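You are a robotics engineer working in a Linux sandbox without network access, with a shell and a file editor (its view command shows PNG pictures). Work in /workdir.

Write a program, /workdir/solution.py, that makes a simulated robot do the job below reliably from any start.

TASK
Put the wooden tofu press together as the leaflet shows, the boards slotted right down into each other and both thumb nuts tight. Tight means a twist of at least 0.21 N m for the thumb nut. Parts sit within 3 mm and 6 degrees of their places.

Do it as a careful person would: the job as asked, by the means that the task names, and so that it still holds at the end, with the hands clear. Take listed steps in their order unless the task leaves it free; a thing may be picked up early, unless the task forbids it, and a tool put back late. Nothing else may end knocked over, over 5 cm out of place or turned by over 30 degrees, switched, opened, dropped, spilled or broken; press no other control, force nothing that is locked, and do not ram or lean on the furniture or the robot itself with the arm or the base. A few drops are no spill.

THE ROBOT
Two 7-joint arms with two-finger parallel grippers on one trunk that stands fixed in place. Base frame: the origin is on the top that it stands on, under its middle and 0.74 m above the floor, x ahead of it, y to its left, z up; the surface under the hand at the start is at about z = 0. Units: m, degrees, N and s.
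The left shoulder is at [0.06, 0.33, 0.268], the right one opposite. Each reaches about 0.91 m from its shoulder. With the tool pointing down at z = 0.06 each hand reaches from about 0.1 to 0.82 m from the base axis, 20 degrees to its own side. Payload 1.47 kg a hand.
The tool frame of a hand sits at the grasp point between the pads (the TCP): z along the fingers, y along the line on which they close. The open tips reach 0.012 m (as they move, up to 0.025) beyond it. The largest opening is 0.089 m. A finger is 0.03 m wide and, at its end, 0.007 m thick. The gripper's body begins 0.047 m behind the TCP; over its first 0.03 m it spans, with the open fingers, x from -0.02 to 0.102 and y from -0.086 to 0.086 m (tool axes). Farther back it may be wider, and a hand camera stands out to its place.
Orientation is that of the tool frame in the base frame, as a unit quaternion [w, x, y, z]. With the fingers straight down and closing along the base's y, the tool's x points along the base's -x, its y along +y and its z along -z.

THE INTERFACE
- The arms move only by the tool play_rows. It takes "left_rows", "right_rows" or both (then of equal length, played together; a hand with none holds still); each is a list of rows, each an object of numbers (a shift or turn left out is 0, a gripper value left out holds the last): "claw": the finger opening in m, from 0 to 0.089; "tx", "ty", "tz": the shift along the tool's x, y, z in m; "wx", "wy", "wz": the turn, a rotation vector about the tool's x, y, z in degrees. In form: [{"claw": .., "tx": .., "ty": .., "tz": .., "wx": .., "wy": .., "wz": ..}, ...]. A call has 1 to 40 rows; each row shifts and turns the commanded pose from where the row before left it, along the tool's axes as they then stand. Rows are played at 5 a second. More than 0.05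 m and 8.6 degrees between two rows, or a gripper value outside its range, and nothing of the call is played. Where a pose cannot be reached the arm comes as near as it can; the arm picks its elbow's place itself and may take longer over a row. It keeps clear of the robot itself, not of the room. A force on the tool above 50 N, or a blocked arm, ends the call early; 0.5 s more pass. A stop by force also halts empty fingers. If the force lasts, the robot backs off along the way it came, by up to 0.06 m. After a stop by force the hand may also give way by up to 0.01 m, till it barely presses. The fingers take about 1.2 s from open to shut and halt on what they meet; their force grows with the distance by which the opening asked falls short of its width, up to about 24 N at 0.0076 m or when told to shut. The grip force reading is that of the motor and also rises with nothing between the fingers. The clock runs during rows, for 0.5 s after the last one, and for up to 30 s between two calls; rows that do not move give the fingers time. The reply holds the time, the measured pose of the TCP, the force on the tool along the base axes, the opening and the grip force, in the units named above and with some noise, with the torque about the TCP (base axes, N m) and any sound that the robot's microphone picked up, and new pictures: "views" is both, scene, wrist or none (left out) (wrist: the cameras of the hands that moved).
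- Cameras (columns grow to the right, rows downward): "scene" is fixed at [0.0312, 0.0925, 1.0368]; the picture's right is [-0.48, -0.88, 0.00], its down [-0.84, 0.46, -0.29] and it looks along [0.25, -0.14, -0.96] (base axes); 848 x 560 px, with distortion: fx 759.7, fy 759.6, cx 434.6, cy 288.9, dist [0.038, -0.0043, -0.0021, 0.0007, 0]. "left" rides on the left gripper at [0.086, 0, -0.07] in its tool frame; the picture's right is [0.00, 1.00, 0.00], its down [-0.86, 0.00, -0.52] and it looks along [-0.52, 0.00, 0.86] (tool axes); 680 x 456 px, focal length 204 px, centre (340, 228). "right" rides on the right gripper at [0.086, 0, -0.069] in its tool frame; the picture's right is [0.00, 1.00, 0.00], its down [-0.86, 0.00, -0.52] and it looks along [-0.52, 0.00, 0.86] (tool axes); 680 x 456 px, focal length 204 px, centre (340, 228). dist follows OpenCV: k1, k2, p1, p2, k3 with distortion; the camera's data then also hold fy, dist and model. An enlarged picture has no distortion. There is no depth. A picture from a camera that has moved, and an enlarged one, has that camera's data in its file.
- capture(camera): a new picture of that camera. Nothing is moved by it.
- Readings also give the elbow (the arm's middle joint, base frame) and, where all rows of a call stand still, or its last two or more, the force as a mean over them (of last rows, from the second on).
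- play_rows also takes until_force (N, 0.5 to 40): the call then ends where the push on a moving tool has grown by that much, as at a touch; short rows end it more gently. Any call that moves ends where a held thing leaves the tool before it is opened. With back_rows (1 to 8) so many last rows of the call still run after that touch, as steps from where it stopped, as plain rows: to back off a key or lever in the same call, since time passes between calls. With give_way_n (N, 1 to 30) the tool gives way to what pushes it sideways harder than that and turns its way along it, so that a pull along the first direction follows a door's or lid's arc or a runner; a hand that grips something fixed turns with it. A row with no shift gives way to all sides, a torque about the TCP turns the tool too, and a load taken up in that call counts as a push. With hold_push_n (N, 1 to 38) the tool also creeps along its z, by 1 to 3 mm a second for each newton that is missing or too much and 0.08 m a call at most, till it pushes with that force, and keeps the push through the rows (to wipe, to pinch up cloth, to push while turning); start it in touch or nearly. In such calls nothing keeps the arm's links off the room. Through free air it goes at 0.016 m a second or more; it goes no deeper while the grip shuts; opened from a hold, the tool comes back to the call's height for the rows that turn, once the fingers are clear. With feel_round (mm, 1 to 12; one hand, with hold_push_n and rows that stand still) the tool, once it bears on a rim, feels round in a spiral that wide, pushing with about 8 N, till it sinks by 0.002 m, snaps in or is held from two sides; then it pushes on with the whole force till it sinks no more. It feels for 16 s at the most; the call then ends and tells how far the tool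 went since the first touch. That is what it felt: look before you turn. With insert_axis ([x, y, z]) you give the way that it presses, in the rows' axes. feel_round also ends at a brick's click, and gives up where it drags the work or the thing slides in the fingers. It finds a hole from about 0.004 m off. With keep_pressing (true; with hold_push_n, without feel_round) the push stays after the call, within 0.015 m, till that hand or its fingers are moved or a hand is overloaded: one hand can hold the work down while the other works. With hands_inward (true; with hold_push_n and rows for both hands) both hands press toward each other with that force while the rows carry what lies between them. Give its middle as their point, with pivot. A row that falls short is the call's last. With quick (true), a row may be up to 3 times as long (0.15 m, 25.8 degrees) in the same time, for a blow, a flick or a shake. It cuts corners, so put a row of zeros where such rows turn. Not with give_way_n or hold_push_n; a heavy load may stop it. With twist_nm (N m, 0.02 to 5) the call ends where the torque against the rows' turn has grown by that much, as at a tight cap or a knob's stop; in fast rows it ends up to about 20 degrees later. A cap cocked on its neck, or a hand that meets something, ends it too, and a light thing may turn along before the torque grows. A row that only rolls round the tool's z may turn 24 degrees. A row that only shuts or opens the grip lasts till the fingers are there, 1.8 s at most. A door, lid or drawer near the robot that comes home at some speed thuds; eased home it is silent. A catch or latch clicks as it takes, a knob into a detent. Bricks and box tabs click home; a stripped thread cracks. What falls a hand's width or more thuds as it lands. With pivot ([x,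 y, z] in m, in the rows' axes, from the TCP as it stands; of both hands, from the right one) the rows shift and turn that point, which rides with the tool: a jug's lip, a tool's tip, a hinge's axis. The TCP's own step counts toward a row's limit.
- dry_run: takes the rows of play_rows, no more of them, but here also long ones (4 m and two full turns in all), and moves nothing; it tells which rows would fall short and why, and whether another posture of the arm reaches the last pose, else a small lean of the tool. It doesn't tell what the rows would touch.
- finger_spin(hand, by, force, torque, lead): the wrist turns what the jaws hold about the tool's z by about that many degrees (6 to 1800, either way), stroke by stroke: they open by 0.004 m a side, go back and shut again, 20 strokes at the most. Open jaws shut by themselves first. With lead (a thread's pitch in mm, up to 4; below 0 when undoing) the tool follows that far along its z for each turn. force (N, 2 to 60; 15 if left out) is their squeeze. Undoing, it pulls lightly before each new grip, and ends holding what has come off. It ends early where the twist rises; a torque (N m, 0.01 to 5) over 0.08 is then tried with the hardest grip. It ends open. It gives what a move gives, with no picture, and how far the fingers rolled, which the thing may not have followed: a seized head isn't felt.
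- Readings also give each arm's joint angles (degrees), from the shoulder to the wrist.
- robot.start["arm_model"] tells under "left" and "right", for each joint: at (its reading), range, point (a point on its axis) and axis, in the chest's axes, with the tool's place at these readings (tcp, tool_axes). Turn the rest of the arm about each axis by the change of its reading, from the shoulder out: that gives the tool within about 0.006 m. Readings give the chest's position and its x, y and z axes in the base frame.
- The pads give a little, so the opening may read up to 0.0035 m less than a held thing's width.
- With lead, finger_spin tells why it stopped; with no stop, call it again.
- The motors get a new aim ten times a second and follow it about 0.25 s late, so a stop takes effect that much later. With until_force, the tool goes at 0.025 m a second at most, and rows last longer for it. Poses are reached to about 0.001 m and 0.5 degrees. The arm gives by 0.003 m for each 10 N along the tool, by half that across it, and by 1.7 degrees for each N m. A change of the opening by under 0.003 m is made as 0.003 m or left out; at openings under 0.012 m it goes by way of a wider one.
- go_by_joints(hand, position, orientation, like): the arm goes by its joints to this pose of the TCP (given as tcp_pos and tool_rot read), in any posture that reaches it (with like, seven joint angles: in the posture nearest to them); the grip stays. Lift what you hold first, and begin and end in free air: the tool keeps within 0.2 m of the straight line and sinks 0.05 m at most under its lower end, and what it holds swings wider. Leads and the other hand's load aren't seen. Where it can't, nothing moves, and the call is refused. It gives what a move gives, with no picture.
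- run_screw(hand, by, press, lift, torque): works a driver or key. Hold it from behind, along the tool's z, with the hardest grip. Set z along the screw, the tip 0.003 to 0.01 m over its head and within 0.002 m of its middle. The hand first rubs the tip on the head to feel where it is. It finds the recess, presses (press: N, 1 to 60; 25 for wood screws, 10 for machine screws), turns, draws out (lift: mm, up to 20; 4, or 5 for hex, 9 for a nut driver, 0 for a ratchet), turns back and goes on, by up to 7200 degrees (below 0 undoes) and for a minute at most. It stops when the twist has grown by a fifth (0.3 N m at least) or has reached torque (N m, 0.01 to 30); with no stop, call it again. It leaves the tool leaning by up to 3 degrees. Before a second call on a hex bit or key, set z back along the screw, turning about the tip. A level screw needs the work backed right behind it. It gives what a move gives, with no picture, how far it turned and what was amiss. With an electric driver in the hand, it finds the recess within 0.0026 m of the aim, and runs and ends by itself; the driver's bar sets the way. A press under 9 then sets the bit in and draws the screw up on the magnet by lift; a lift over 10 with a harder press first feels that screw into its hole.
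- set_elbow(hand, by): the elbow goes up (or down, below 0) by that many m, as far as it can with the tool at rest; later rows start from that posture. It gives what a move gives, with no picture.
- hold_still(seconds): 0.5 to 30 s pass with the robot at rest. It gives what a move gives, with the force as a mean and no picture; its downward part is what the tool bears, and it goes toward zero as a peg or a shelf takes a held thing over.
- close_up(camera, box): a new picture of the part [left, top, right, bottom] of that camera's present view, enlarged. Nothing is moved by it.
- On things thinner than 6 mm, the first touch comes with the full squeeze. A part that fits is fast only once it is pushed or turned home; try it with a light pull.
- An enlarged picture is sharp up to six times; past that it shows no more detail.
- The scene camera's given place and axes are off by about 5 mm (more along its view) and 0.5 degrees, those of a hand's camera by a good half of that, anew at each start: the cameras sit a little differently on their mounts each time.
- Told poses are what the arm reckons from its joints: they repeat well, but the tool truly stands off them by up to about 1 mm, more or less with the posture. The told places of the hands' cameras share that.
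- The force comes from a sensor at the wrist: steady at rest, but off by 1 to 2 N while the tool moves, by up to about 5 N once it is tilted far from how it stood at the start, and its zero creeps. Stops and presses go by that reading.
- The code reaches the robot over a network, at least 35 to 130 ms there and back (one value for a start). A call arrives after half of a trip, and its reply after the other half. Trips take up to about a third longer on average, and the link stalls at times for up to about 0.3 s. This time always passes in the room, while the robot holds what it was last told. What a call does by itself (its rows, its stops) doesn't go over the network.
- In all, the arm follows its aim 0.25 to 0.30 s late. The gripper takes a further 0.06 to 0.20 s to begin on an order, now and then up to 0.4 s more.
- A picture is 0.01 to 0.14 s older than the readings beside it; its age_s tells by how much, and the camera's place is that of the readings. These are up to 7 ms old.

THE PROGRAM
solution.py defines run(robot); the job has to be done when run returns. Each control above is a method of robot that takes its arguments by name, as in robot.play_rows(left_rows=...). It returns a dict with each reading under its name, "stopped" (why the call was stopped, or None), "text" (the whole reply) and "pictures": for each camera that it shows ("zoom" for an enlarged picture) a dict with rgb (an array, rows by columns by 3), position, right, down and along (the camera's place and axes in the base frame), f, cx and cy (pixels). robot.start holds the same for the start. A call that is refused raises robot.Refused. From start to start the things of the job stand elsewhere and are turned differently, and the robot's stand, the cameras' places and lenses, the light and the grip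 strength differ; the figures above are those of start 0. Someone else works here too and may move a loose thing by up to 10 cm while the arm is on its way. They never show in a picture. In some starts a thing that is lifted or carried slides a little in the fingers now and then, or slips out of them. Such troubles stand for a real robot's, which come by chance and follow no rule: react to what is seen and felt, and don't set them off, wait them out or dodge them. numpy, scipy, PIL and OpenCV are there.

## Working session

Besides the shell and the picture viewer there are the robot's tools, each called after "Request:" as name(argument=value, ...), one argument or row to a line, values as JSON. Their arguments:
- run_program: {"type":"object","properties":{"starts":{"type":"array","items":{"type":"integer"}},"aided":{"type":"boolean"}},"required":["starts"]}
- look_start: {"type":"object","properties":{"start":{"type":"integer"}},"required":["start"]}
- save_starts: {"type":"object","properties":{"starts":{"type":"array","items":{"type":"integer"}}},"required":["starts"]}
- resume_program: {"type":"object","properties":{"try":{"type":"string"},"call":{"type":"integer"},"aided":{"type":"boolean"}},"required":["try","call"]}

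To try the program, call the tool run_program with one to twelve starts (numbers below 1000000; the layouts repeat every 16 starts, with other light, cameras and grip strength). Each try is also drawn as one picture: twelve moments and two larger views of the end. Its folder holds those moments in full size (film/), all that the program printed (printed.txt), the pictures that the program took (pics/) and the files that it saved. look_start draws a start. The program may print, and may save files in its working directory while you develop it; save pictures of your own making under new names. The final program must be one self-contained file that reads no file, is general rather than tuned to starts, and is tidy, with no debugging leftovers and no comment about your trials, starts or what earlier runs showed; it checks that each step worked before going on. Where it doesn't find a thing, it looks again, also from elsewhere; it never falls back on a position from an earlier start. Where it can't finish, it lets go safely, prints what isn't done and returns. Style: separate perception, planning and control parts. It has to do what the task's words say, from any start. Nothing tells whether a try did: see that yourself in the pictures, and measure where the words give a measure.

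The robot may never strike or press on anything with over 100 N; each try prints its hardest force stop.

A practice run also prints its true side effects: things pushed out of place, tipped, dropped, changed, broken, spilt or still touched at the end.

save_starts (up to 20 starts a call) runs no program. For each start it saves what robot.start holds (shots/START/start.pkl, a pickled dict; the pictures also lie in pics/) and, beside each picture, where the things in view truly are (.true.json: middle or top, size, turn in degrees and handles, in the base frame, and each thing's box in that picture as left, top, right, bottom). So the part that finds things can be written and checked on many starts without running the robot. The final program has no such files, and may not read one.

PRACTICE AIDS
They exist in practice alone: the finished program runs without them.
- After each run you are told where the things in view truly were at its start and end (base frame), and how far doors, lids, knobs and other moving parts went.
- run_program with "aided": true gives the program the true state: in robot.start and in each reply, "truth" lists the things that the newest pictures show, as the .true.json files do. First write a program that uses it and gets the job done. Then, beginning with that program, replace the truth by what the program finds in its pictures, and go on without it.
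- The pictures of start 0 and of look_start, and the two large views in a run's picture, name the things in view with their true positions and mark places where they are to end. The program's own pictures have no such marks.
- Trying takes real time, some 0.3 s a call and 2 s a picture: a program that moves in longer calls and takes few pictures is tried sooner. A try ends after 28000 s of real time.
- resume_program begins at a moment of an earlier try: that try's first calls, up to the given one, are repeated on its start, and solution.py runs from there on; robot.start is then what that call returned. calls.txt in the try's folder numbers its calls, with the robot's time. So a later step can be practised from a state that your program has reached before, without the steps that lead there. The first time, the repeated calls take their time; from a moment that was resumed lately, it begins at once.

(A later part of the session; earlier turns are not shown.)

```bash
cd /workdir && wc -l src/* && cat src/00_head.py src/10_geometry.py src/20_shape.py src/22_kit.py src/24_gripper.py
```

```text
   20 src/00_head.py
   92 src/10_geometry.py
  156 src/20_shape.py
  180 src/22_kit.py
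  103 src/24_gripper.py
   67 src/30_view.py
  119 src/32_fit.py
  131 src/34_find.py
  140 src/38_world.py
   87 src/40_arm.py
   46 src/42_room.py
  249 src/44_plan.py
  186 src/50_hand.py
   58 src/52_crew.py
  278 src/54_handle.py
   94 src/60_job.py
 2006 total
"""Put the wooden tofu press together as its leaflet shows.

The file has five parts: geometry, the shapes of the kit and of the robot,
perception, planning, and control; the job that uses them comes last.
Lengths are in metres and angles in radians unless a name says otherwise.
"""
import functools
import itertools
from collections import Counter
from dataclasses import dataclass, field, replace

import cv2
import numpy as np
from scipy import ndimage
from scipy.sparse.csgraph import dijkstra
from scipy.spatial import ConvexHull
from scipy.spatial.transform import Rotation

MM = 0.001
DEG = np.pi / 180
# =============================================================================
# Geometry: a pose is a 4 x 4 matrix
# =============================================================================


def pose(xyz=(0, 0, 0), turn=(0, 0, 0)):
    """The pose with that origin and that rotation vector or rotation matrix."""
    turn = np.asarray(turn, float)
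    result = np.eye(4)
    result[:3, :3] = turn if turn.ndim == 2 else cv2.Rodrigues(turn)[0]
    result[:3, 3] = xyz
    return result


def squared_up(matrix):
    """The rotation matrix nearest to a rounded one."""
    return Rotation.from_matrix(matrix).as_matrix()


def flat(x, y, yaw, z=0.0):
    """An upright pose, turned by yaw about the vertical."""
    return pose((x, y, z), (0, 0, yaw))


def inverse(frame):
    back = frame[:3, :3].T
    return pose(-back @ frame[:3, 3], back)


def apply(frame, points):
    return np.asarray(points) @ frame[:3, :3].T + frame[:3, 3]


def shifted(frame, by):
    return pose(by) @ frame


def raised(frame, by):
    return shifted(frame, (0, 0, by))


def yaw_of(frame):
    return np.arctan2(frame[1, 0], frame[0, 0])


def tilt_of(frame):
    return np.arccos(np.clip(frame[2, 2], -1, 1))


def turn_of(frame):
    return Rotation.from_matrix(frame[:3, :3]).as_rotvec()


def offset(start, end):
    """Shift and rotation vector from one pose to another, in the first one's axes."""
    step = inverse(start) @ end
    return np.r_[step[:3, 3], turn_of(step)]


def between(start, end, share):
    """The pose that lies that share of the way from one pose to another."""
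    step = share * offset(start, end)
    return start @ pose(step[:3], step[3:])


def distance(a, b):
    return np.linalg.norm(a[:3, 3] - b[:3, 3])


def unit(vectors):
    vectors = np.asarray(vectors, float)
    return vectors / np.maximum(np.linalg.norm(vectors, axis=-1, keepdims=True), 1e-12)


def wrapped(angle, period=2 * np.pi):
    return (angle + period / 2) % period - period / 2


def circle(count, phase=0.0):
    """Unit vectors spread evenly round the z axis."""
    angles = phase + np.arange(count) * 2 * np.pi / count
    return np.c_[np.cos(angles), np.sin(angles), np.zeros(count)]


X_AXIS, Y_AXIS, Z_AXIS = np.eye(3)
SPHERE = unit([way for way in itertools.product((-1, 0, 1), repeat=3) if any(way)])
DOWN = pose(turn=np.diag([-1.0, 1.0, -1.0]))    # a tool that points straight down


def ways_round(place, count):
    """The poses that look the same for a thing with that many ways round."""
    return [place @ flat(0, 0, k * 2 * np.pi / count) for k in range(count)]
# =============================================================================
# Shapes of the kit and of the robot
# =============================================================================


class Shape:
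    """A rigid thing as convex solids, which hide and collide, and as edges, which are seen.

    An edge is kept as samples: a point on the axis of its rounding, its direction, the normals
    of the two faces that meet there, the rounding's radius, and a flag for a drum's flank.
    """

    FACETS = 12

    def __init__(self, spacing=2.5 * MM):
        self.spacing = spacing
        self.planes = np.zeros((0, self.FACETS + 2, 4))
        self.corners = []
        self.samples = np.zeros((0, 14))

    @classmethod
    def joined(cls, things):
        """One shape out of (shape, pose) pairs."""
        whole = cls()
        for shape, place in things:
            for planes, corners in zip(shape.planes, shape.corners):
                whole.solid(planes[:, :3] @ place[:3, :3].T, apply(place, corners))
            directions = [shape.samples[:, i:i + 3] @ place[:3, :3].T for i in (3, 6, 9)]
            samples = np.hstack([apply(place, shape.samples[:, :3]), *directions, shape.samples[:, 12:]])
            whole.samples = np.r_[whole.samples, samples]
        return whole

    def solid(self, normals, corners):
        normals, corners = np.asarray(normals, float), np.asarray(corners, float)
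        planes = np.c_[normals, (corners @ normals.T).max(0)]
        self.planes = np.r_[self.planes, np.resize(planes, (1, self.FACETS + 2, 4))]
        self.corners.append(corners)

    def block(self, low, high, frame=np.eye(4)):
        corners = apply(frame, list(itertools.product(*zip(low, high))))
        self.solid(np.r_[frame[:3, :3].T, -frame[:3, :3].T], corners)

    def drum(self, x, y, radius, low, high):
        sides = circle(self.FACETS)
        rim = radius * circle(self.FACETS, np.pi / self.FACETS)
        self.solid(np.r_[sides, [Z_AXIS, -Z_AXIS]], np.r_[rim + (x, y, low), rim + (x, y, high)])

    def wedge(self, outline, low, high):
        """The convex hull of an outline in y and z, drawn out along x."""
        hull = np.asarray(outline, float)[ConvexHull(outline).vertices]
        sides = unit(np.roll(hull, -1, 0) - hull)
        normals = np.c_[np.zeros(len(hull)), sides[:, 1], -sides[:, 0]]
        self.solid(np.r_[normals, [X_AXIS, -X_AXIS]], [(x, *corner) for x in (low, high) for corner in hull])

    def _add(self, points, tangents, first, second, rounding=0.0, flank=0.0):
        columns = [np.broadcast_to(part, points.shape) for part in (points, tangents, first, second)]
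        extra = np.tile((rounding, flank), (len(points), 1))
        self.samples = np.r_[self.samples, np.hstack(columns + [extra])]

    def _along(self, start, end):
        start, end = np.asarray(start, float), np.asarray(end, float)
        count = max(2, round(np.linalg.norm(end - start) / self.spacing))
        return start + np.outer(np.arange(1, count + 1) / (count + 1), end - start), unit(end - start)

    def edge(self, start, end, first, second, rounding=0.0):
        points, tangent = self._along(start, end)
        self._add(points - rounding * np.add(first, second), tangent, first, second, rounding)

    def flanks(self, x, y, radius, low, high):
        """The two outlines of an upright drum."""
        points, tangent = self._along((x, y, low), (x, y, high))
        for side in (-1, 1):
            self._add(points, tangent, X_AXIS, X_AXIS, radius, side)

    def ring(self, x, y, z, radius, count, facing=Z_AXIS):
        spokes = circle(count)
        self._add(radius * spokes + (x, y, z), np.cross(Z_AXIS, spokes), facing, facing)

    def turned_edges(self, x, y, profile, lobes=0, lobe_depth=0.0):
        """The rims and flanks of a turned thing; its profile of (radius, z) runs anticlockwise."""
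        profile = np.asarray(profile, float)
        faces = unit(np.diff(profile, axis=0))[:, ::-1] * (1, -1)
        for (radius, z), below, above in zip(profile[1:], faces, faces[1:]):
            spokes = circle(max(12, round(2 * np.pi * radius / self.spacing)))
            wave = lobes * np.arctan2(spokes[:, 1:2], spokes[:, :1])
            scale = 1 - lobe_depth / 2 * (1 + np.cos(wave))
            outward = unit(scale * spokes - lobes * lobe_depth / 2 * np.sin(wave) * np.cross(Z_AXIS, spokes))
            self._add(radius * scale * spokes + (x, y, z), np.cross(Z_AXIS, outward),
                      *(face[0] * outward + face[1] * Z_AXIS for face in (below, above)))
        for start, end in zip(profile, profile[1:]):
            if start[0] == end[0] and start[1] < end[1] and not lobes:
                self.flanks(x, y, start[0], start[1], end[1])

    def marking(self, outline, z):
        """The outline of a recess in a top face."""
        for start, end in zip(outline, np.roll(outline, -1, 0)):
            self.edge((*start, z), (*end, z), Z_AXIS, Z_AXIS)

    def prism_edges(self, outline, low, high, axes=(0, 1, 2), rounding=0.0, ends=(-1, 1), walls=True):
        """The edges of an outline (anticlockwise, along axes[:2]) drawn out along axes[2]."""
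        basis = np.eye(3)[list(axes)]
        corners = np.asarray(outline, float) @ basis[:2]
        sides = unit(np.roll(outline, -1, 0) - np.asarray(outline))
        normals = sides[:, ::-1] * (1, -1) @ basis[:2]
        for i, corner in enumerate(corners):
            following = corners[(i + 1) % len(corners)]
            for end in ends:
                level = basis[2] * (high if end > 0 else low)
                self.edge(corner + level, following + level, normals[i], end * basis[2], rounding)
            if walls:
                convex = sides[i - 1, 0] * sides[i, 1] > sides[i - 1, 1] * sides[i, 0]
                self.edge(corner + basis[2] * low, corner + basis[2] * high, normals[i - 1], normals[i],
                          rounding if convex else 0.0)

    def edges_from(self, eye):
        """Points and directions of the edges that face an eye, given in the shape's frame."""
        axis, tangent, first, second = (self.samples[:, i:i + 3] for i in (0, 3, 6, 9))
        rounding, flank = self.samples[:, 12:13], self.samples[:, 13:]
        sight = unit(eye - axis)
        shown = np.c_[(first * sight).sum(1), (second * sight).sum(1)] > 0.02
        crease = unit(first + second)
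        across = unit(np.cross(tangent, sight))
        across *= np.where(flank != 0, flank, np.sign((across * crease).sum(1, keepdims=True)))
        outward = np.where(shown.all(1, keepdims=True) & (flank == 0), crease, across)
        keep = shown.any(1) | (flank[:, 0] != 0)
        return (axis + rounding * outward)[keep], tangent[keep]

    def hides(self, eye, points, grow):
        """Which points lie behind the solids, grown by that much, as seen from the eye."""
        if not len(self.planes):
            return np.zeros(len(points), bool)
        normals, reach = self.planes[..., :3], self.planes[..., 3] + grow
        rate = np.einsum("kpi,ni->nkp", normals, points - eye)
        rate = np.where(np.abs(rate) < 1e-12, 1e-12, rate)
        meets = (reach - normals @ eye) / rate
        enters = np.where(rate < 0, meets, 0.0).max(2)
        leaves = np.where(rate > 0, meets, 1.0).min(2)
        return (enters < leaves).any(1)

    @functools.cache
    def skin(self, spacing):
        """Points all over the surface of the solids, about that far apart."""
        points = []
        for corners in self.corners:
            for triangle in corners[ConvexHull(corners).simplices]:
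                count = int(np.ptp(triangle, axis=0).max() / spacing * 1.5) + 1
                shares = np.mgrid[:count + 1, :count + 1].reshape(2, -1).T / count
                shares = shares[shares.sum(1) < 1 + 1e-9]
                points.append(triangle[0] + shares @ (triangle[1:] - triangle[0]))
        points = np.vstack(points)
        points = points[np.unique(np.rint(points / spacing), axis=0, return_index=True)[1]]
        return np.vstack([points, *self.corners])


def rectangle(length, width, x=0.0, y=0.0):
    return np.array([(-1, -1), (1, -1), (1, 1), (-1, 1)]) * (length / 2, width / 2) + (x, y)
BASE_TOP = 22 * MM
POST_X = 88 * MM
POST_SHOULDER = 94.5 * MM
POST_TOP = 134.5 * MM
GROOVE_Y = 34 * MM       # where the long boards stand, and so where the short ones are slotted
CROSSING_X = 54 * MM     # where the short boards stand, and so where the long ones are slotted
BOARD_THICKNESS = 8 * MM
RACK_FLOOR = 10 * MM
RACK_Y = 21 * MM


def slab_shape(length, width, height, rounding):
    shape = Shape()
    shape.block((-length / 2, -width / 2, 0), (length / 2, width / 2, height))
    shape.prism_edges(rectangle(length, width), 0, height, rounding=rounding)
    return shape


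def base_shape():
    shape = slab_shape(220 * MM, 116 * MM, BASE_TOP, 0.2 * MM)
    for side in (-1, 1):
        shape.marking(rectangle(145.4 * MM, 9.3 * MM, y=side * GROOVE_Y), BASE_TOP)
        shape.drum(side * 30 * MM, 0, 4 * MM, BASE_TOP, 30 * MM)
        shape.ring(side * 30 * MM, 0, 30.7 * MM, 3 * MM, 12)
        x = side * POST_X
        shape.drum(x, 0, 7.4 * MM, BASE_TOP, POST_SHOULDER)
        shape.drum(x, 0, 4 * MM, POST_SHOULDER, POST_TOP - 0.5 * MM)
        shape.turned_edges(x, 0, [(7.4 * MM, BASE_TOP), (7.4 * MM, POST_SHOULDER), (4 * MM, POST_SHOULDER)])
        shape.turned_edges(x, 0, [(3.95 * MM, POST_SHOULDER), (3.95 * MM, POST_TOP - MM), (3 * MM, POST_TOP),
                                  (0, POST_TOP)])
    return shape


def plate_shape():
    shape = slab_shape(97 * MM, 57 * MM, 12 * MM, 0.5 * MM)
    for side in (-1, 1):
        shape.ring(side * 30 * MM, 0, 12 * MM, 4.6 * MM, 16)
    return shape


def board_shape(length, height, slot_x, slots_up):
    end, inner, outer = length / 2, slot_x - 4.4 * MM, slot_x + 4.4 * MM
    floor, half, flare = height - 25.3 * MM, BOARD_THICKNESS / 2, 2 * MM
    right = [(end, 0), (end, height), (outer + flare, height), (outer, height - flare), (outer, floor),
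             (inner, floor), (inner, height - flare), (inner - flare, height)]
    outline = np.array(right + [(-x, z) for x, z in reversed(right)])
    shape = Shape()
    shape.prism_edges(outline if slots_up else (outline * (1, -1) + (0, height))[::-1], -half, half,
                      axes=(0, 2, 1), rounding=0.2 * MM)
    low, high = (0, floor) if slots_up else (height - floor, height)
    shape.block((-end, -half, low), (end, half, high))
    for start, stop in ((-end, -outer - MM), (MM - inner, inner - MM), (outer + MM, end)):
        shape.block((start, -half, 0), (stop, half, height))
    return shape


def rack_shape(board_length):
    shape = slab_shape(board_length + 22 * MM, 80 * MM, RACK_FLOOR, 1.5 * MM)
    corner = np.array([board_length / 2 + 5 * MM, 9 * MM, 5 * MM])
    for side in (-1, 1):
        shape.block(-corner, corner, pose((0, side * RACK_Y, RACK_FLOOR + 5 * MM)))
    return shape


def plunger_shape():
    shape = slab_shape(98 * MM, 57.7 * MM, 9.4 * MM, 0.5 * MM)
    shape.block((-30 * MM, -11 * MM, 9.4 * MM), (30 * MM, 11 * MM, 57.2 * MM))
    shape.prism_edges(rectangle(59.8 * MM, 22 * MM), 9.4 * MM, 57.2 * MM, rounding=0.7 * MM, ends=(1,))
    return shape


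def bar_shape():
    shape = slab_shape(208 * MM, 28 * MM, 14 * MM, 0.7 * MM)
    for side in (-1, 1):
        shape.ring(side * POST_X, 0, 14 * MM, 4.6 * MM, 16)
    return shape


def collar_shape(radius, bore, height, lobes=0, lobe_depth=0.0):
    """A chamfered drum with a hole: a buffer or, with lobes, a thumb nut."""
    shape = Shape(1.2 * MM)
    shape.drum(0, 0, radius * (1 - lobe_depth), 0, height - MM)
    shape.turned_edges(0, 0, [(bore, 0), (radius - MM, 0), (radius, MM), (radius, height - MM),
                              (radius - MM, height), (bore + MM, height), (bore, height - MM), (bore, 0)],
                       lobes, lobe_depth)
    return shape


def leaflet_shape():
    """A card that leans back on a stand; its face looks along -y."""
    shape = Shape(8 * MM)
    half, foot, top, height = 0.211, -0.097, 0.055, 0.267
    shape.wedge([(foot, 0), (-foot, 0), (-foot, height), (top, height)], -half, half)
    card = np.array([(-half, foot, 0), (half, foot, 0), (half, top, height), (-half, top, height)])
    facing = unit((0, -height, top - foot))
    for start, end in zip(card, np.roll(card, -1, 0)):
        shape.edge(start, end, facing, facing)
    return shape


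@dataclass(frozen=True, eq=False)
class Kind:
    """A sort of thing. Its frame is at the middle of its foot; the fingers close along its y."""
    name: str
    shape: Shape
    colour: str
    turns: int = 2             # how many ways round it is the same
    width: float = 0.0         # across the grip
    tip_level: float = 0.0     # how high above its foot the finger tips end
    span: tuple = (0, 0)       # from and to how far off its middle it may be gripped
    lean: float = 0.0          # how far the hand may lean along it
    soft: bool = False

    @property
    def corners(self):
        return np.vstack(self.shape.corners)

    @property
    def round(self):
        return self.turns > 2

    @property
    def footprint(self):
        """Length, width and the y of the middle of what it is first known by: its slab, or a card's foot."""
        length, width, _ = np.ptp(self.shape.corners[0], axis=0)
        return (length, 0.012, 0.006 - width / 2) if self.turns == 1 else (length, width, 0.0)

    @property
    def slab(self):
        return 0.0 if self.turns == 1 else self.shape.corners[0][:, 2].max()

    def carrying(self, things):
        """This thing with others on it, given as (kind, pose) pairs in its frame."""
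        shapes = [(self.shape, np.eye(4))] + [(kind.shape, place) for kind, place in things]
        return replace(self, shape=Shape.joined(shapes))


BASE = Kind("base", base_shape(), "dark")
PLATE = Kind("drain plate", plate_shape(), "white", 2, 57 * MM, 2.5 * MM, (0, 30 * MM), 30 * DEG)
LONG_BOARD = Kind("long board", board_shape(144 * MM, 60 * MM, CROSSING_X, True), "pale", 2, BOARD_THICKNESS,
                  35 * MM, (0, 25 * MM), 30 * DEG)
SHORT_BOARD = Kind("short board", board_shape(104 * MM, 50 * MM, GROOVE_Y, False), "orange", 2, BOARD_THICKNESS,
                   25 * MM, (0, 40 * MM), 30 * DEG)
PLUNGER = Kind("plunger", plunger_shape(), "pale", 2, 22 * MM, 41 * MM, (0, 10 * MM), 30 * DEG)
BAR = Kind("press bar", bar_shape(), "dark", 2, 28 * MM, 2.5 * MM, (0, 30 * MM), 30 * DEG)
BUFFER = Kind("buffer", collar_shape(11 * MM, 4.6 * MM, 16 * MM), "green", 8, 22 * MM, 3 * MM, (0, 0), 40 * DEG, True)
NUT = Kind("thumb nut", collar_shape(16 * MM, 4.35 * MM, 18 * MM, 8, 0.065), "black", 8, 31 * MM, 3 * MM, (0, 0),
           40 * DEG)
LEAFLET = Kind("leaflet", leaflet_shape(), "white", 1)
RACKS = {LONG_BOARD: Kind("long rack", rack_shape(144 * MM), "orange"),
         SHORT_BOARD: Kind("short rack", rack_shape(104 * MM), "orange")}
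RACK_SLOTS = [pose((0, side * RACK_Y, RACK_FLOOR)) for side in (-1, 1)]


@dataclass(frozen=True, eq=False)
class Step:
    """Setting a part down: on its seat in the base's frame or, out of the leaflet's steps, on the table."""
    kind: Kind
    seat: np.ndarray
    gates: tuple = (0.0,)      # the heights above the seat at which it enters something, the highest first
    push: float = 5.0          # newtons
    hold: Kind = None          # the part with a narrower choice of grasps, where the seat asks for that
    screwed: bool = False


def both_sides(kind, x, y, z, yaw, *rest, **named):
    return [Step(kind, flat(side * x, side * y, yaw, z), *rest, **named) for side in (-1, 1)]


STEPS = [
    Step(PLATE, flat(0, 0, 0, BASE_TOP), (9 * MM,), 10.0),
    *both_sides(LONG_BOARD, 0, GROOVE_Y, 12 * MM, 0, (22 * MM, 10 * MM), 10.0),
    # Between a post and the long boards there is no room for a finger, so a short board is held by its end.
    *both_sides(SHORT_BOARD, CROSSING_X, 0, BASE_TOP, 90 * DEG, (50 * MM, 25 * MM), 4.0,
                replace(SHORT_BOARD, tip_level=22 * MM, span=(55.5 * MM, 55.5 * MM), lean=0.0)),
    Step(PLUNGER, flat(0, 0, 0, 34 * MM), (38 * MM,), 8.0),
    Step(BAR, flat(0, 0, 0, POST_SHOULDER), (POST_TOP - POST_SHOULDER,), 10.0),
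    *both_sides(BUFFER, POST_X, 0, POST_SHOULDER + 14 * MM, 0, (26 * MM,), 6.0),
    *both_sides(NUT, POST_X, 0, POST_SHOULDER + 30 * MM, 0, (10 * MM,), 4.0, replace(NUT, lean=0.0), screwed=True),
]
FULL_OPENING = 0.089
FINGER_HALF_WIDTH = 0.015


def tip_reach(opening):
    """How far the finger tips reach beyond the tool's origin; they swing on 55 mm links."""
    return np.sqrt(0.055 ** 2 - (opening / 2 - 0.009) ** 2) - 0.030


@functools.cache
def gripper_shape(opening, with_camera=False):
    """The gripper in the tool's frame."""
    shape = Shape()
    shape.wedge([(k * y, z) for k in (-1, 1) for y, z in ((0.045, -0.047), (0.056, -0.07), (0.056, -0.15))],
                -0.022, 0.025)
    shape.wedge([(k * y, z) for k in (-1, 1) for y, z in ((0.02, -0.066), (0.04, -0.09), (0.04, -0.16))],
                -0.038, 0.038)
    shape.block((-0.057, -0.016, -0.125), (-0.03, 0.016, -0.081))
    shape.block((-0.013, -0.066, -0.178), (0.013, 0.066, -0.15))
    if with_camera:
        mount = pose((0.086, 0, -0.0695), (0, -31 * DEG, 0))
        shape.block((-0.013, -0.013, -0.028), (0.013, 0.013, -0.001), mount)
        shape.block((-0.09, -0.006, -0.028), (-0.013, 0.006, -0.012), mount)
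    pad, tip = opening / 2, tip_reach(opening)
    pivot, joint = np.array([0.035, -0.091]), np.array([pad + 0.026, tip - 0.061])
    along = unit(joint - pivot)
    out = along[::-1] * (1, -1)
    finger = np.array([(pad, tip), (pad + 0.0075, tip), (pad + 0.013, tip - 0.008), (pad, tip - 0.04),
                       (pad + 0.02, tip - 0.043)])
    links = np.array([(pad + 0.012, tip - 0.012), (pad + 0.002, tip - 0.04), (0.012, -0.07), pivot,
                      joint + 0.008 * along, pivot + 0.054 * along + 0.023 * out, pivot + 0.03 * out])
    for side in (-1, 1):
        shape.wedge(finger * (side, 1), -FINGER_HALF_WIDTH, FINGER_HALF_WIDTH)
        shape.wedge(links * (side, 1), -0.0125, 0.0125)
    return shape


def open_fingers_shape():
    """The edges of the open fingers that stand out in the hand's own camera."""
    shape, facing = Shape(0.7 * MM), (0.7, 0, -0.7)
    lines = np.array([((-11, 44.45, 10.59), (11, 44.45, 10.59)), ((-14.51, 44.45, 7), (-14.51, 44.45, -22)),
                      ((15, 52.08, 8), (15, 52.08, -6)), ((12, 55.27, -4), (12, 55.27, -20)),
                      ((15, 46.8, 10.52), (15, 50.8, 10.52))]) * MM
    for side in (-1, 1):
        for start, end in lines * (1, side, 1):
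            shape.edge(start, end, facing, facing)
    return shape


def link_balls():
    """Balls (x, y, z, radius) round the right arm in its zero posture, from its shoulder, and their links."""
    tubes = [
        (0, (0, 0, -290, 66), (0, 0, -290, 66)),
        (0, (0, 0, -230, 50), (0, 0, -120, 50)),
        (1, (0, 0, -90, 50), (0, 0, 0, 54)),
        (2, (0, 40, 0, 52), (0, 72, 0, 54)),
        (2, (0, 72, 30, 50), (0, 72, 105, 54)),
        (2, (0, 35, 105, 52), (0, 0, 105, 54)),
        (3, (0, 0, 140, 48), (0, 10, 230, 48)),
        (3, (25, 30, 270, 52), (52, 30, 293, 52)),
        (4, (52, 0, 293, 50), (52, -55, 293, 52)),
        (4, (25, -70, 335, 40), (-25, -60, 390, 48)),
        (4, (-25, -25, 385, 46), (-25, 0, 385, 48)),
        (5, (-25, 0, 420, 43), (-25, 0, 490, 43)),
        (5, (-25, -15, 520, 42), (-25, -62, 580, 38)),
        (5, (-25, -64, 610, 38), (-25, -62, 638, 39)),
        (6, (-25, -30, 635, 42), (-25, 8, 635, 42)),
        (6, (-52, 0, 655, 43), (-101, 0, 635, 43)),
        (6, (-101, 0, 660, 42), (-101, 0, 720, 42)),
    ]
    balls, links = [], []
    for link, start, end in tubes:
        count = int(np.ceil(np.linalg.norm(np.subtract(end, start)) / 30)) + 1
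        balls += list(np.linspace(start, end, count) * MM)
        links += [link] * count
    return np.array(balls), np.array(links)


LINK_BALLS, BALL_LINKS = link_balls()
HAND_BALLS = np.array([(0, 0, -110, 75), (0, -40, -40, 60), (0, 40, -40, 60), (80, 0, -90, 45)]) * MM


def mast_shape():
    """The robot's camera mast, which stands at the origin and leans back."""
    shape = Shape()
    shape.drum(0, 0, 0.053, 0, 0.06)
    shape.drum(0, 0, 0.042, 0.06, 0.09)
    shape.block((-0.11, -0.028, 0.09), (0.075, 0.028, 0.115))
    shape.block((-0.022, -0.02, 0), (0.022, 0.02, 1.0), pose((0, 0, 0.1), (0, -15 * DEG, 0)))
    return shape


def walls_shape(left, right):
    """The space round the work place in which walls may stand."""
    shape = Shape()
    shape.block((-1, left, -1), (1.5, left + 1, 2))
    shape.block((-1, right - 1, -1), (1.5, right, 2))
    shape.block((0.66, -2, -1), (1.5, 2, 2))
    shape.block((-1.5, -2, -1), (-0.35, 2, 2))
    return shape


MAST = mast_shape()
```

```bash
cd /workdir && cat src/30_view.py src/32_fit.py src/34_find.py
```

```text
# =============================================================================
# Perception
# =============================================================================


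def told_frame(picture):
    axes = np.array([picture["right"], picture["down"], picture["along"]]).T
    return pose(picture["position"], squared_up(axes))


class View:
    """A picture and the place of its camera (x right, y down, z along the view)."""

    def __init__(self, picture, frame):
        self.frame = frame
        self.focal = float(picture["f"])
        self.centre = np.array([picture["cx"], picture["cy"]]) - 0.5
        self.rgb = cv2.GaussianBlur(np.asarray(picture["rgb"], np.float32), (0, 0), 0.7)
        self.size = np.array(self.rgb.shape[1::-1])
        self.covered = np.zeros(self.rgb.shape[:2], np.uint8)

    @property
    def eye(self):
        return self.frame[:3, 3]

    def project(self, points):
        local = apply(inverse(self.frame), points)
        return self.centre + self.focal * local[..., :2] / np.maximum(local[..., 2:], 1e-6)

    def on_level(self, pixels, height=0.0):
        """Where the lines of sight through these pixels meet a level plane."""
        rays = (np.asarray(pixels, float) - self.centre) / self.focal @ self.frame[:3, :2].T + self.frame[:3, 2]
        return self.eye + rays * (height - self.eye[2]) / np.minimum(rays[..., 2:], -1e-6)

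    def cover_hull(self, points):
        points = points[apply(inverse(self.frame), points)[:, 2] > 5 * MM]
        if len(points) > 2:
            pixels = np.clip(np.rint(self.project(points)), -20000, 20000).astype(np.int32)
            cv2.fillConvexPoly(self.covered, cv2.convexHull(pixels), 1)

    def cover(self, things=(), balls=(), grow=2 * MM):
        """Leave out the pixels that these (shape, pose) pairs and balls take up, grown by that much."""
        for shape, place in things:
            for corners in shape.corners:
                self.cover_hull((apply(place, corners)[:, None] + grow * SPHERE).reshape(-1, 3))
        for *centre, radius in balls:
            self.cover_hull(centre + (radius + grow) * SPHERE)
        return self

    def shows(self, pixels, border=3):
        inside = ((pixels >= border) & (pixels <= self.size - 1 - border)).all(-1)
        columns, rows = np.moveaxis(np.rint(np.where(inside[..., None], pixels, 0)).astype(int), -1, 0)
        return inside & (self.covered[rows, columns] == 0)

    @staticmethod
    def sample(image, pixels):
        pixels = np.asarray(pixels, np.float32)
        return cv2.remap(image, pixels[..., 0], pixels[..., 1], cv2.INTER_LINEAR, borderMode=cv2.BORDER_REPLICATE)

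    def contrast_across(self, pixels, normals, reach):
        """Colour steps, relative to the brightness, at whole pixels along each normal."""
        steps = np.arange(-reach - 1, reach + 2)
        lines = pixels[:, None] + steps[:, None] * normals[:, None]
        aside = normals[:, None, ::-1] * (1, -1)
        colours = sum(self.sample(self.rgb, lines + k * aside) for k in (-1.5, 0, 1.5)) / 3
        rise = np.linalg.norm(colours[:, 2:] - colours[:, :-2], axis=2)
        return rise, rise / (colours[:, 1:-1].mean(2) + 40)
@dataclass
class Fit:
    """A fitted pose and how well the pictures bear it out."""
    pose: np.ndarray
    support: float = 0.0     # the share of its edge samples that lie on edges
    count: int = 0           # their number
    weakest: float = 0.0     # that share among the samples that tell the most about any one shift

    @property
    def evidence(self):
        """The edge samples that were borne out, less those that were not."""
        return self.count * (2 - 1 / max(self.support, 0.01))


EDGE_CONTRAST = 0.045    # the least colour step that counts as an edge
EDGE_NOISE = 2.0         # pixels; generous, since the errors along one edge go together
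SHAPE_ERROR = 0.3 * MM


def seen_edges(view, shape, place, blockers=()):
    """The shape's edge samples that the view should show: points, pixels and normals in the picture."""
    eye = apply(inverse(place), view.eye)
    points, tangents = shape.edges_from(eye)
    keep = ~shape.hides(eye, points, -0.7 * MM)
    points, tangents = apply(place, points[keep]), tangents[keep] @ place[:3, :3].T
    pixels = view.project(points)
    course = view.project(points + 0.1 * MM * tangents) - pixels
    keep = view.shows(pixels) & (np.linalg.norm(unit(points - view.eye) - tangents, axis=1) > 0.05)
    for other, other_place in blockers:
        back = inverse(other_place)
        keep[keep] = ~other.hides(apply(back, view.eye), apply(back, points[keep]), 1.2 * MM)
    return points[keep], pixels[keep], unit(course[keep])[:, ::-1] * (1, -1)


def edge_slopes(view, points, normals, pivot):
    """How far each edge point moves along its normal, in pixels, as the shape moves about the pivot."""
    local = apply(inverse(view.frame), points)
    depth = local[:, 2:]
    slope = np.c_[normals, -(normals * local[:, :2]).sum(1, keepdims=True) / depth] * view.focal / depth
    slope = slope @ view.frame[:3, :3].T @ pivot[:3, :3]
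    return np.c_[slope, np.cross(apply(inverse(pivot), points), slope)]


def nearest_edges(view, pixels, normals, width):
    """For each sample, the way along its normal to the likeliest edge and that edge's contrast."""
    reach = int(np.ceil(2.5 * width)) + 1
    rise, contrast = view.contrast_across(pixels, normals, reach)
    steps = np.arange(-reach + 1, reach)
    peak = (rise[:, 1:-1] >= rise[:, :-2]) & (rise[:, 1:-1] > rise[:, 2:])
    appeal = peak * np.sqrt(contrast[:, 1:-1]) * np.exp(-0.5 * (steps / width) ** 2)
    best, rows = appeal.argmax(1) + 1, np.arange(len(pixels))
    before, at, after = rise[rows, best - 1], rise[rows, best], rise[rows, best + 1]
    fine = 0.5 * (before - after) / np.minimum(before - 2 * at + after, -1e-6)
    return best - reach + np.clip(fine, -0.5, 0.5), contrast[rows, best] * (appeal.max(1) > 0)


def search_edges(views, shape, guess, sigma, pivot, blockers):
    """The move about the pivot, within the given spreads, that lays the most edges on contrast."""
    reach, slopes, profiles = 60, [], []
    for view in views:
        points, pixels, normals = seen_edges(view, shape, guess, blockers)
        if len(points):
            pick = slice(None, None, 1 + len(points) // 300)
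            slopes.append(edge_slopes(view, points[pick], normals[pick], pivot))
            contrast = view.contrast_across(pixels[pick], normals[pick], reach)[1]
            profiles.append(np.tanh(contrast / (4 * EDGE_CONTRAST)))
    if not slopes:
        return np.zeros(6)
    slopes, profiles = np.vstack(slopes) * sigma, np.vstack(profiles)
    profiles -= ndimage.uniform_filter1d(profiles, 15, axis=1, mode="nearest")
    scatter = np.sqrt((slopes ** 2).sum(1).mean())
    random, rows = np.random.default_rng(0), np.arange(len(slopes))
    moves = np.zeros((1, 6))
    for shrink, count in ((1.3, 4000), (0.4, 2000), (0.15, 1500), (0.05, 1000)):
        tries = moves[np.arange(count) % len(moves)] + shrink * random.standard_normal((count, 6))
        tries = np.r_[moves, tries * (sigma > 0)]
        smooth = ndimage.gaussian_filter1d(profiles, np.clip(0.2 * shrink * scatter, 0.7, 3.0), axis=1)
        ways = np.clip(np.rint(tries @ slopes.T).astype(int), -reach, reach) + reach
        merit = smooth[rows, ways].mean(1) - 0.002 * (tries ** 2).sum(1)
        moves = tries[np.argsort(-merit)[:count // 100]]
    return moves[0] * sigma


def fit_edges(views, shape, guess, sigma, pivot=None, blockers=(), search=True):
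    """Refine a shape's pose on the edges of the views.

    sigma holds the guess's uncertainty as shifts along and turns about the pivot's axes; a zero
    keeps that freedom fixed. Blockers are (shape, pose) pairs that may stand in the way.
    """
    sigma = np.asarray(sigma, float)
    pivot = guess if pivot is None else pivot
    hold = inverse(pivot) @ guess
    move = search_edges(views, shape, guess, sigma, pivot, blockers) if search else np.zeros(6)
    for width in (4.0, 3.0, 2.0, 2.0, 1.5, 1.5, 1.5):
        moved = pivot @ pose(move[:3], move[3:])
        slopes, ways, contrast = [], [], []
        for view in views:
            points, pixels, normals = seen_edges(view, shape, moved @ hold, blockers)
            if len(points):
                slopes.append(edge_slopes(view, points, normals, moved))
                way, strength = nearest_edges(view, pixels, normals, width)
                ways.append(way)
                contrast.append(strength)
        if sum(map(len, ways)) < 12:
            return Fit(guess)
        shifts = np.vstack(slopes)[:, :3]
        slopes, ways, contrast = np.vstack(slopes) * sigma, np.concatenate(ways), np.concatenate(contrast)
        variance = EDGE_NOISE ** 2 + ((SHAPE_ERROR * shifts) ** 2).sum(1)
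        trust = np.clip(contrast / EDGE_CONTRAST - 0.5, 0, 2) / 2 / variance
        scaled, step = move / np.maximum(sigma, 1e-12), np.zeros(6)
        for _ in range(4):
            weights = trust / (1 + ((ways - slopes @ step) / (0.45 * width)) ** 2) ** 2
            normal = slopes.T @ (weights[:, None] * slopes) + np.eye(6)
            step = np.linalg.solve(normal, slopes.T @ (weights * ways) - scaled)
        move = move + step * sigma
        borne = (np.abs(ways - slopes @ step) < 1.3) & (contrast > EDGE_CONTRAST)
    telling = (unit(shifts) @ circle(12)[:6].T) ** 2
    return Fit(pivot @ pose(move[:3], move[3:]) @ hold, borne.mean(), int(borne.sum()),
               (borne @ telling / np.maximum(telling.sum(0), 1e-12)).min())
class Area:
    """A grid over a rectangle of the table."""

    CELL = 2.5 * MM

    def __init__(self, low, high):
        self.grid = np.moveaxis(np.mgrid[low[0]:high[0]:self.CELL, low[1]:high[1]:self.CELL], 0, -1)

    @classmethod
    def about(cls, place, reach):
        return cls(place[:2, 3] - reach, place[:2, 3] + reach)

    def points(self, level):
        return np.dstack([self.grid, np.full(self.grid.shape[:2], level)])

    def laid_out(self, view, image, level):
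        """What an image of the view holds at that level above each cell; nan where it is not shown."""
        pixels = view.project(self.points(level))
        return np.where(view.shows(pixels, -0.49), view.sample(image, pixels), np.nan)

    def creases(self, view, level):
        """The picture's edges at that level as complex numbers: their strength and twice their direction."""
        strength, doubled = CREASE_CONTRAST ** 2, 0
        for channel in np.log(view.rgb + 10).transpose(2, 0, 1):
            layer = self.laid_out(view, channel, level)
            slope = (ndimage.sobel(layer, 0) + 1j * ndimage.sobel(layer, 1)) / 8
            strength, doubled = strength + np.abs(slope) ** 2, doubled + slope ** 2
        return np.where(np.isnan(strength), np.nan, np.nan_to_num(doubled) / np.nan_to_num(strength, nan=1))


CREASE_CONTRAST = 0.06
WORK_AREA = Area((-0.06, -0.6), (0.45, 0.5))
TABLE_AREA = Area((-0.13, -0.75), (0.6, 0.75))


def ramp(values, zero, one):
    return np.clip((values - zero) / (one - zero), 0, 1)


def mean_where_shown(layers):
    return np.nansum(layers, 0) / np.maximum(np.isfinite(layers).sum(0), 1)


def colours_of(view):
    """For each colour of the kit, how much each pixel has it; the grey table is the reference."""
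    logs = np.log(view.rgb + 4)
    pixels = view.project(WORK_AREA.points(0.0)[::3, ::3])
    table = view.sample(logs, pixels)[view.shows(pixels)]
    table = table if len(table) > 100 else logs[::4, ::4].reshape(-1, 3)
    warmth = table[:, 0] - table[:, 2]
    grey = np.median(table[np.abs(warmth - np.percentile(warmth, 25)) < 0.06], 0)
    red, green, blue = np.moveaxis(logs - grey, 2, 0)
    warmth, lightness = red - blue, (red + green + blue) / 3
    hue = (red - green) / np.maximum(warmth, 0.05)
    wood, rubber = ramp(warmth, 0.08, 0.2), ramp(green - np.maximum(red, blue), 0.1, 0.3)
    plain = ramp(warmth, 0.25, 0.12) * (1 - rubber)
    return {"wood": wood, "dark": wood * ramp(hue, 0.5, 0.6), "pale": wood * ramp(hue, 0.42, 0.37),
            "orange": wood * ramp(hue, 0.68, 0.58), "green": rubber,
            "white": plain * ramp(lightness, 0.1, 0.35), "black": plain * (0.35 + 0.65 * ramp(lightness, 0.1, -1.5))}


def beyond_footprint(kind, yaw, offsets):
    """How far outside a thing's footprint the points at these offsets from it lie."""
    length, width, middle = kind.footprint
    x, y = np.moveaxis(offsets @ flat(0, 0, yaw)[:2, :2] - (0, middle), -1, 0)
    return np.hypot(x, y) - width / 2 if kind.round else np.maximum(np.abs(x) - length / 2, np.abs(y) - width / 2)


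def likeness(kind, yaw, filling, creases):
    """For each cell, how well the thing's colour fills its footprint there and edges run round it."""
    length, width, middle = kind.footprint
    band = np.clip(0.3 * width, 8 * MM, 15 * MM)
    cells = int((np.hypot(length, width) / 2 + abs(middle) + band) / Area.CELL) + 2
    beyond = beyond_footprint(kind, yaw, np.mgrid[-cells:cells + 1, -cells:cells + 1].transpose(1, 2, 0) * Area.CELL)
    inside, outside, rim = beyond < 0, (beyond > MM) & (beyond < band), np.abs(beyond) < 0.7 * Area.CELL
    along_x, along_y = np.gradient(beyond, Area.CELL)
    outline = (along_x + 1j * along_y) ** 2 * rim / rim.sum()
    pairs = (filling, inside / inside.sum() - outside / outside.sum()), (creases.real, outline.real), \
        (creases.imag, outline.imag)
    return sum(cv2.filter2D(np.float32(layer), -1, np.float32(kernel), borderType=cv2.BORDER_CONSTANT)
               for layer, kernel in pairs) / 2


def likely_places(kind, views, area, count):
    """The places that look most like the thing, as (score, pose) pairs."""
    filling = mean_where_shown([np.minimum(*(area.laid_out(view, colours_of(view)[kind.colour], level)
                                             for level in (0.0, kind.slab))) for view in views])
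    creases = mean_where_shown([area.creases(view, kind.slab) for view in views])
    yaws = [0] if kind.round else np.arange(-115, -64, 2) * DEG if kind is LEAFLET else np.arange(0, 180, 4) * DEG
    scores = np.array([likeness(kind, yaw, filling, creases) for yaw in yaws])
    best, places = scores.max(0), []
    while len(places) < count and best.max() > 0.1:
        cell = np.unravel_index(best.argmax(), best.shape)
        yaw = yaws[scores[:, *cell].argmax()]
        places.append((float(best[cell]), flat(*area.grid[cell], yaw)))
        middle = apply(places[-1][1], (0, -kind.footprint[2], 0))[:2]
        best[beyond_footprint(kind, yaw, area.grid - middle) < 10 * MM] = 0
    return places


def fit_from_afar(kind, views, place, blockers=(), doubt=6 * MM):
    """Fit a standing thing in each camera by itself, since far views disagree, and keep the best fit."""
    sigma = [40 * MM if kind is LEAFLET else doubt, doubt, 0.5 * MM, 0, 0,
             20 * DEG * (kind is NUT) if kind.round else doubt / 0.14]
    fits = [(fit_edges(list(group), kind.shape, place, sigma, None, blockers), np.linalg.norm(eye - place[:3, 3]))
            for eye, group in itertools.groupby(views, lambda view: tuple(view.eye.round(2)))]
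    return max(fits, key=lambda pair: pair[0].count * pair[0].support / pair[1])[0]


def find(kind, views, area, blockers=(), count=3):
    """Fits of the thing at its likeliest places, as (merit, fit) pairs, the best first."""
    fits = [(score, fit_from_afar(kind, views, place, blockers))
            for score, place in likely_places(kind, views, area, count)]
    return sorted([(score * fit.support ** 2, fit) for score, fit in fits], key=lambda pair: -pair[0])


def find_clutter(views):
    """Blocks over whatever still shows on the table; at the back, where leaflets stand, they are tall."""
    area, patch = Area((0.02, -0.8), (0.62, 0.8)), np.ones((11, 11), np.uint8)
    layers = [np.abs(area.creases(view, 0.0)) for view in views]
    busy = [cv2.morphologyEx(np.uint8(layer > 0.5), cv2.MORPH_CLOSE, patch) | np.isnan(layer) for layer in layers]
    taken = cv2.morphologyEx(np.uint8(np.all(busy, 0) & np.isfinite(layers).any(0)), cv2.MORPH_OPEN, patch[:5, :5])
    cells, clutter = area.grid[taken > 0], Shape()
    squares = np.floor(cells / 0.1)
    for square in np.unique(squares, axis=0):
        inside = cells[(squares == square).all(1)]
        if len(inside) > 40:
            low, high = inside.min(0) - 6 * MM, inside.max(0) + 6 * MM
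            clutter.block((*low, 0), (*high, 0.35 if low[0] > 0.48 else 0.09))
    return clutter
```

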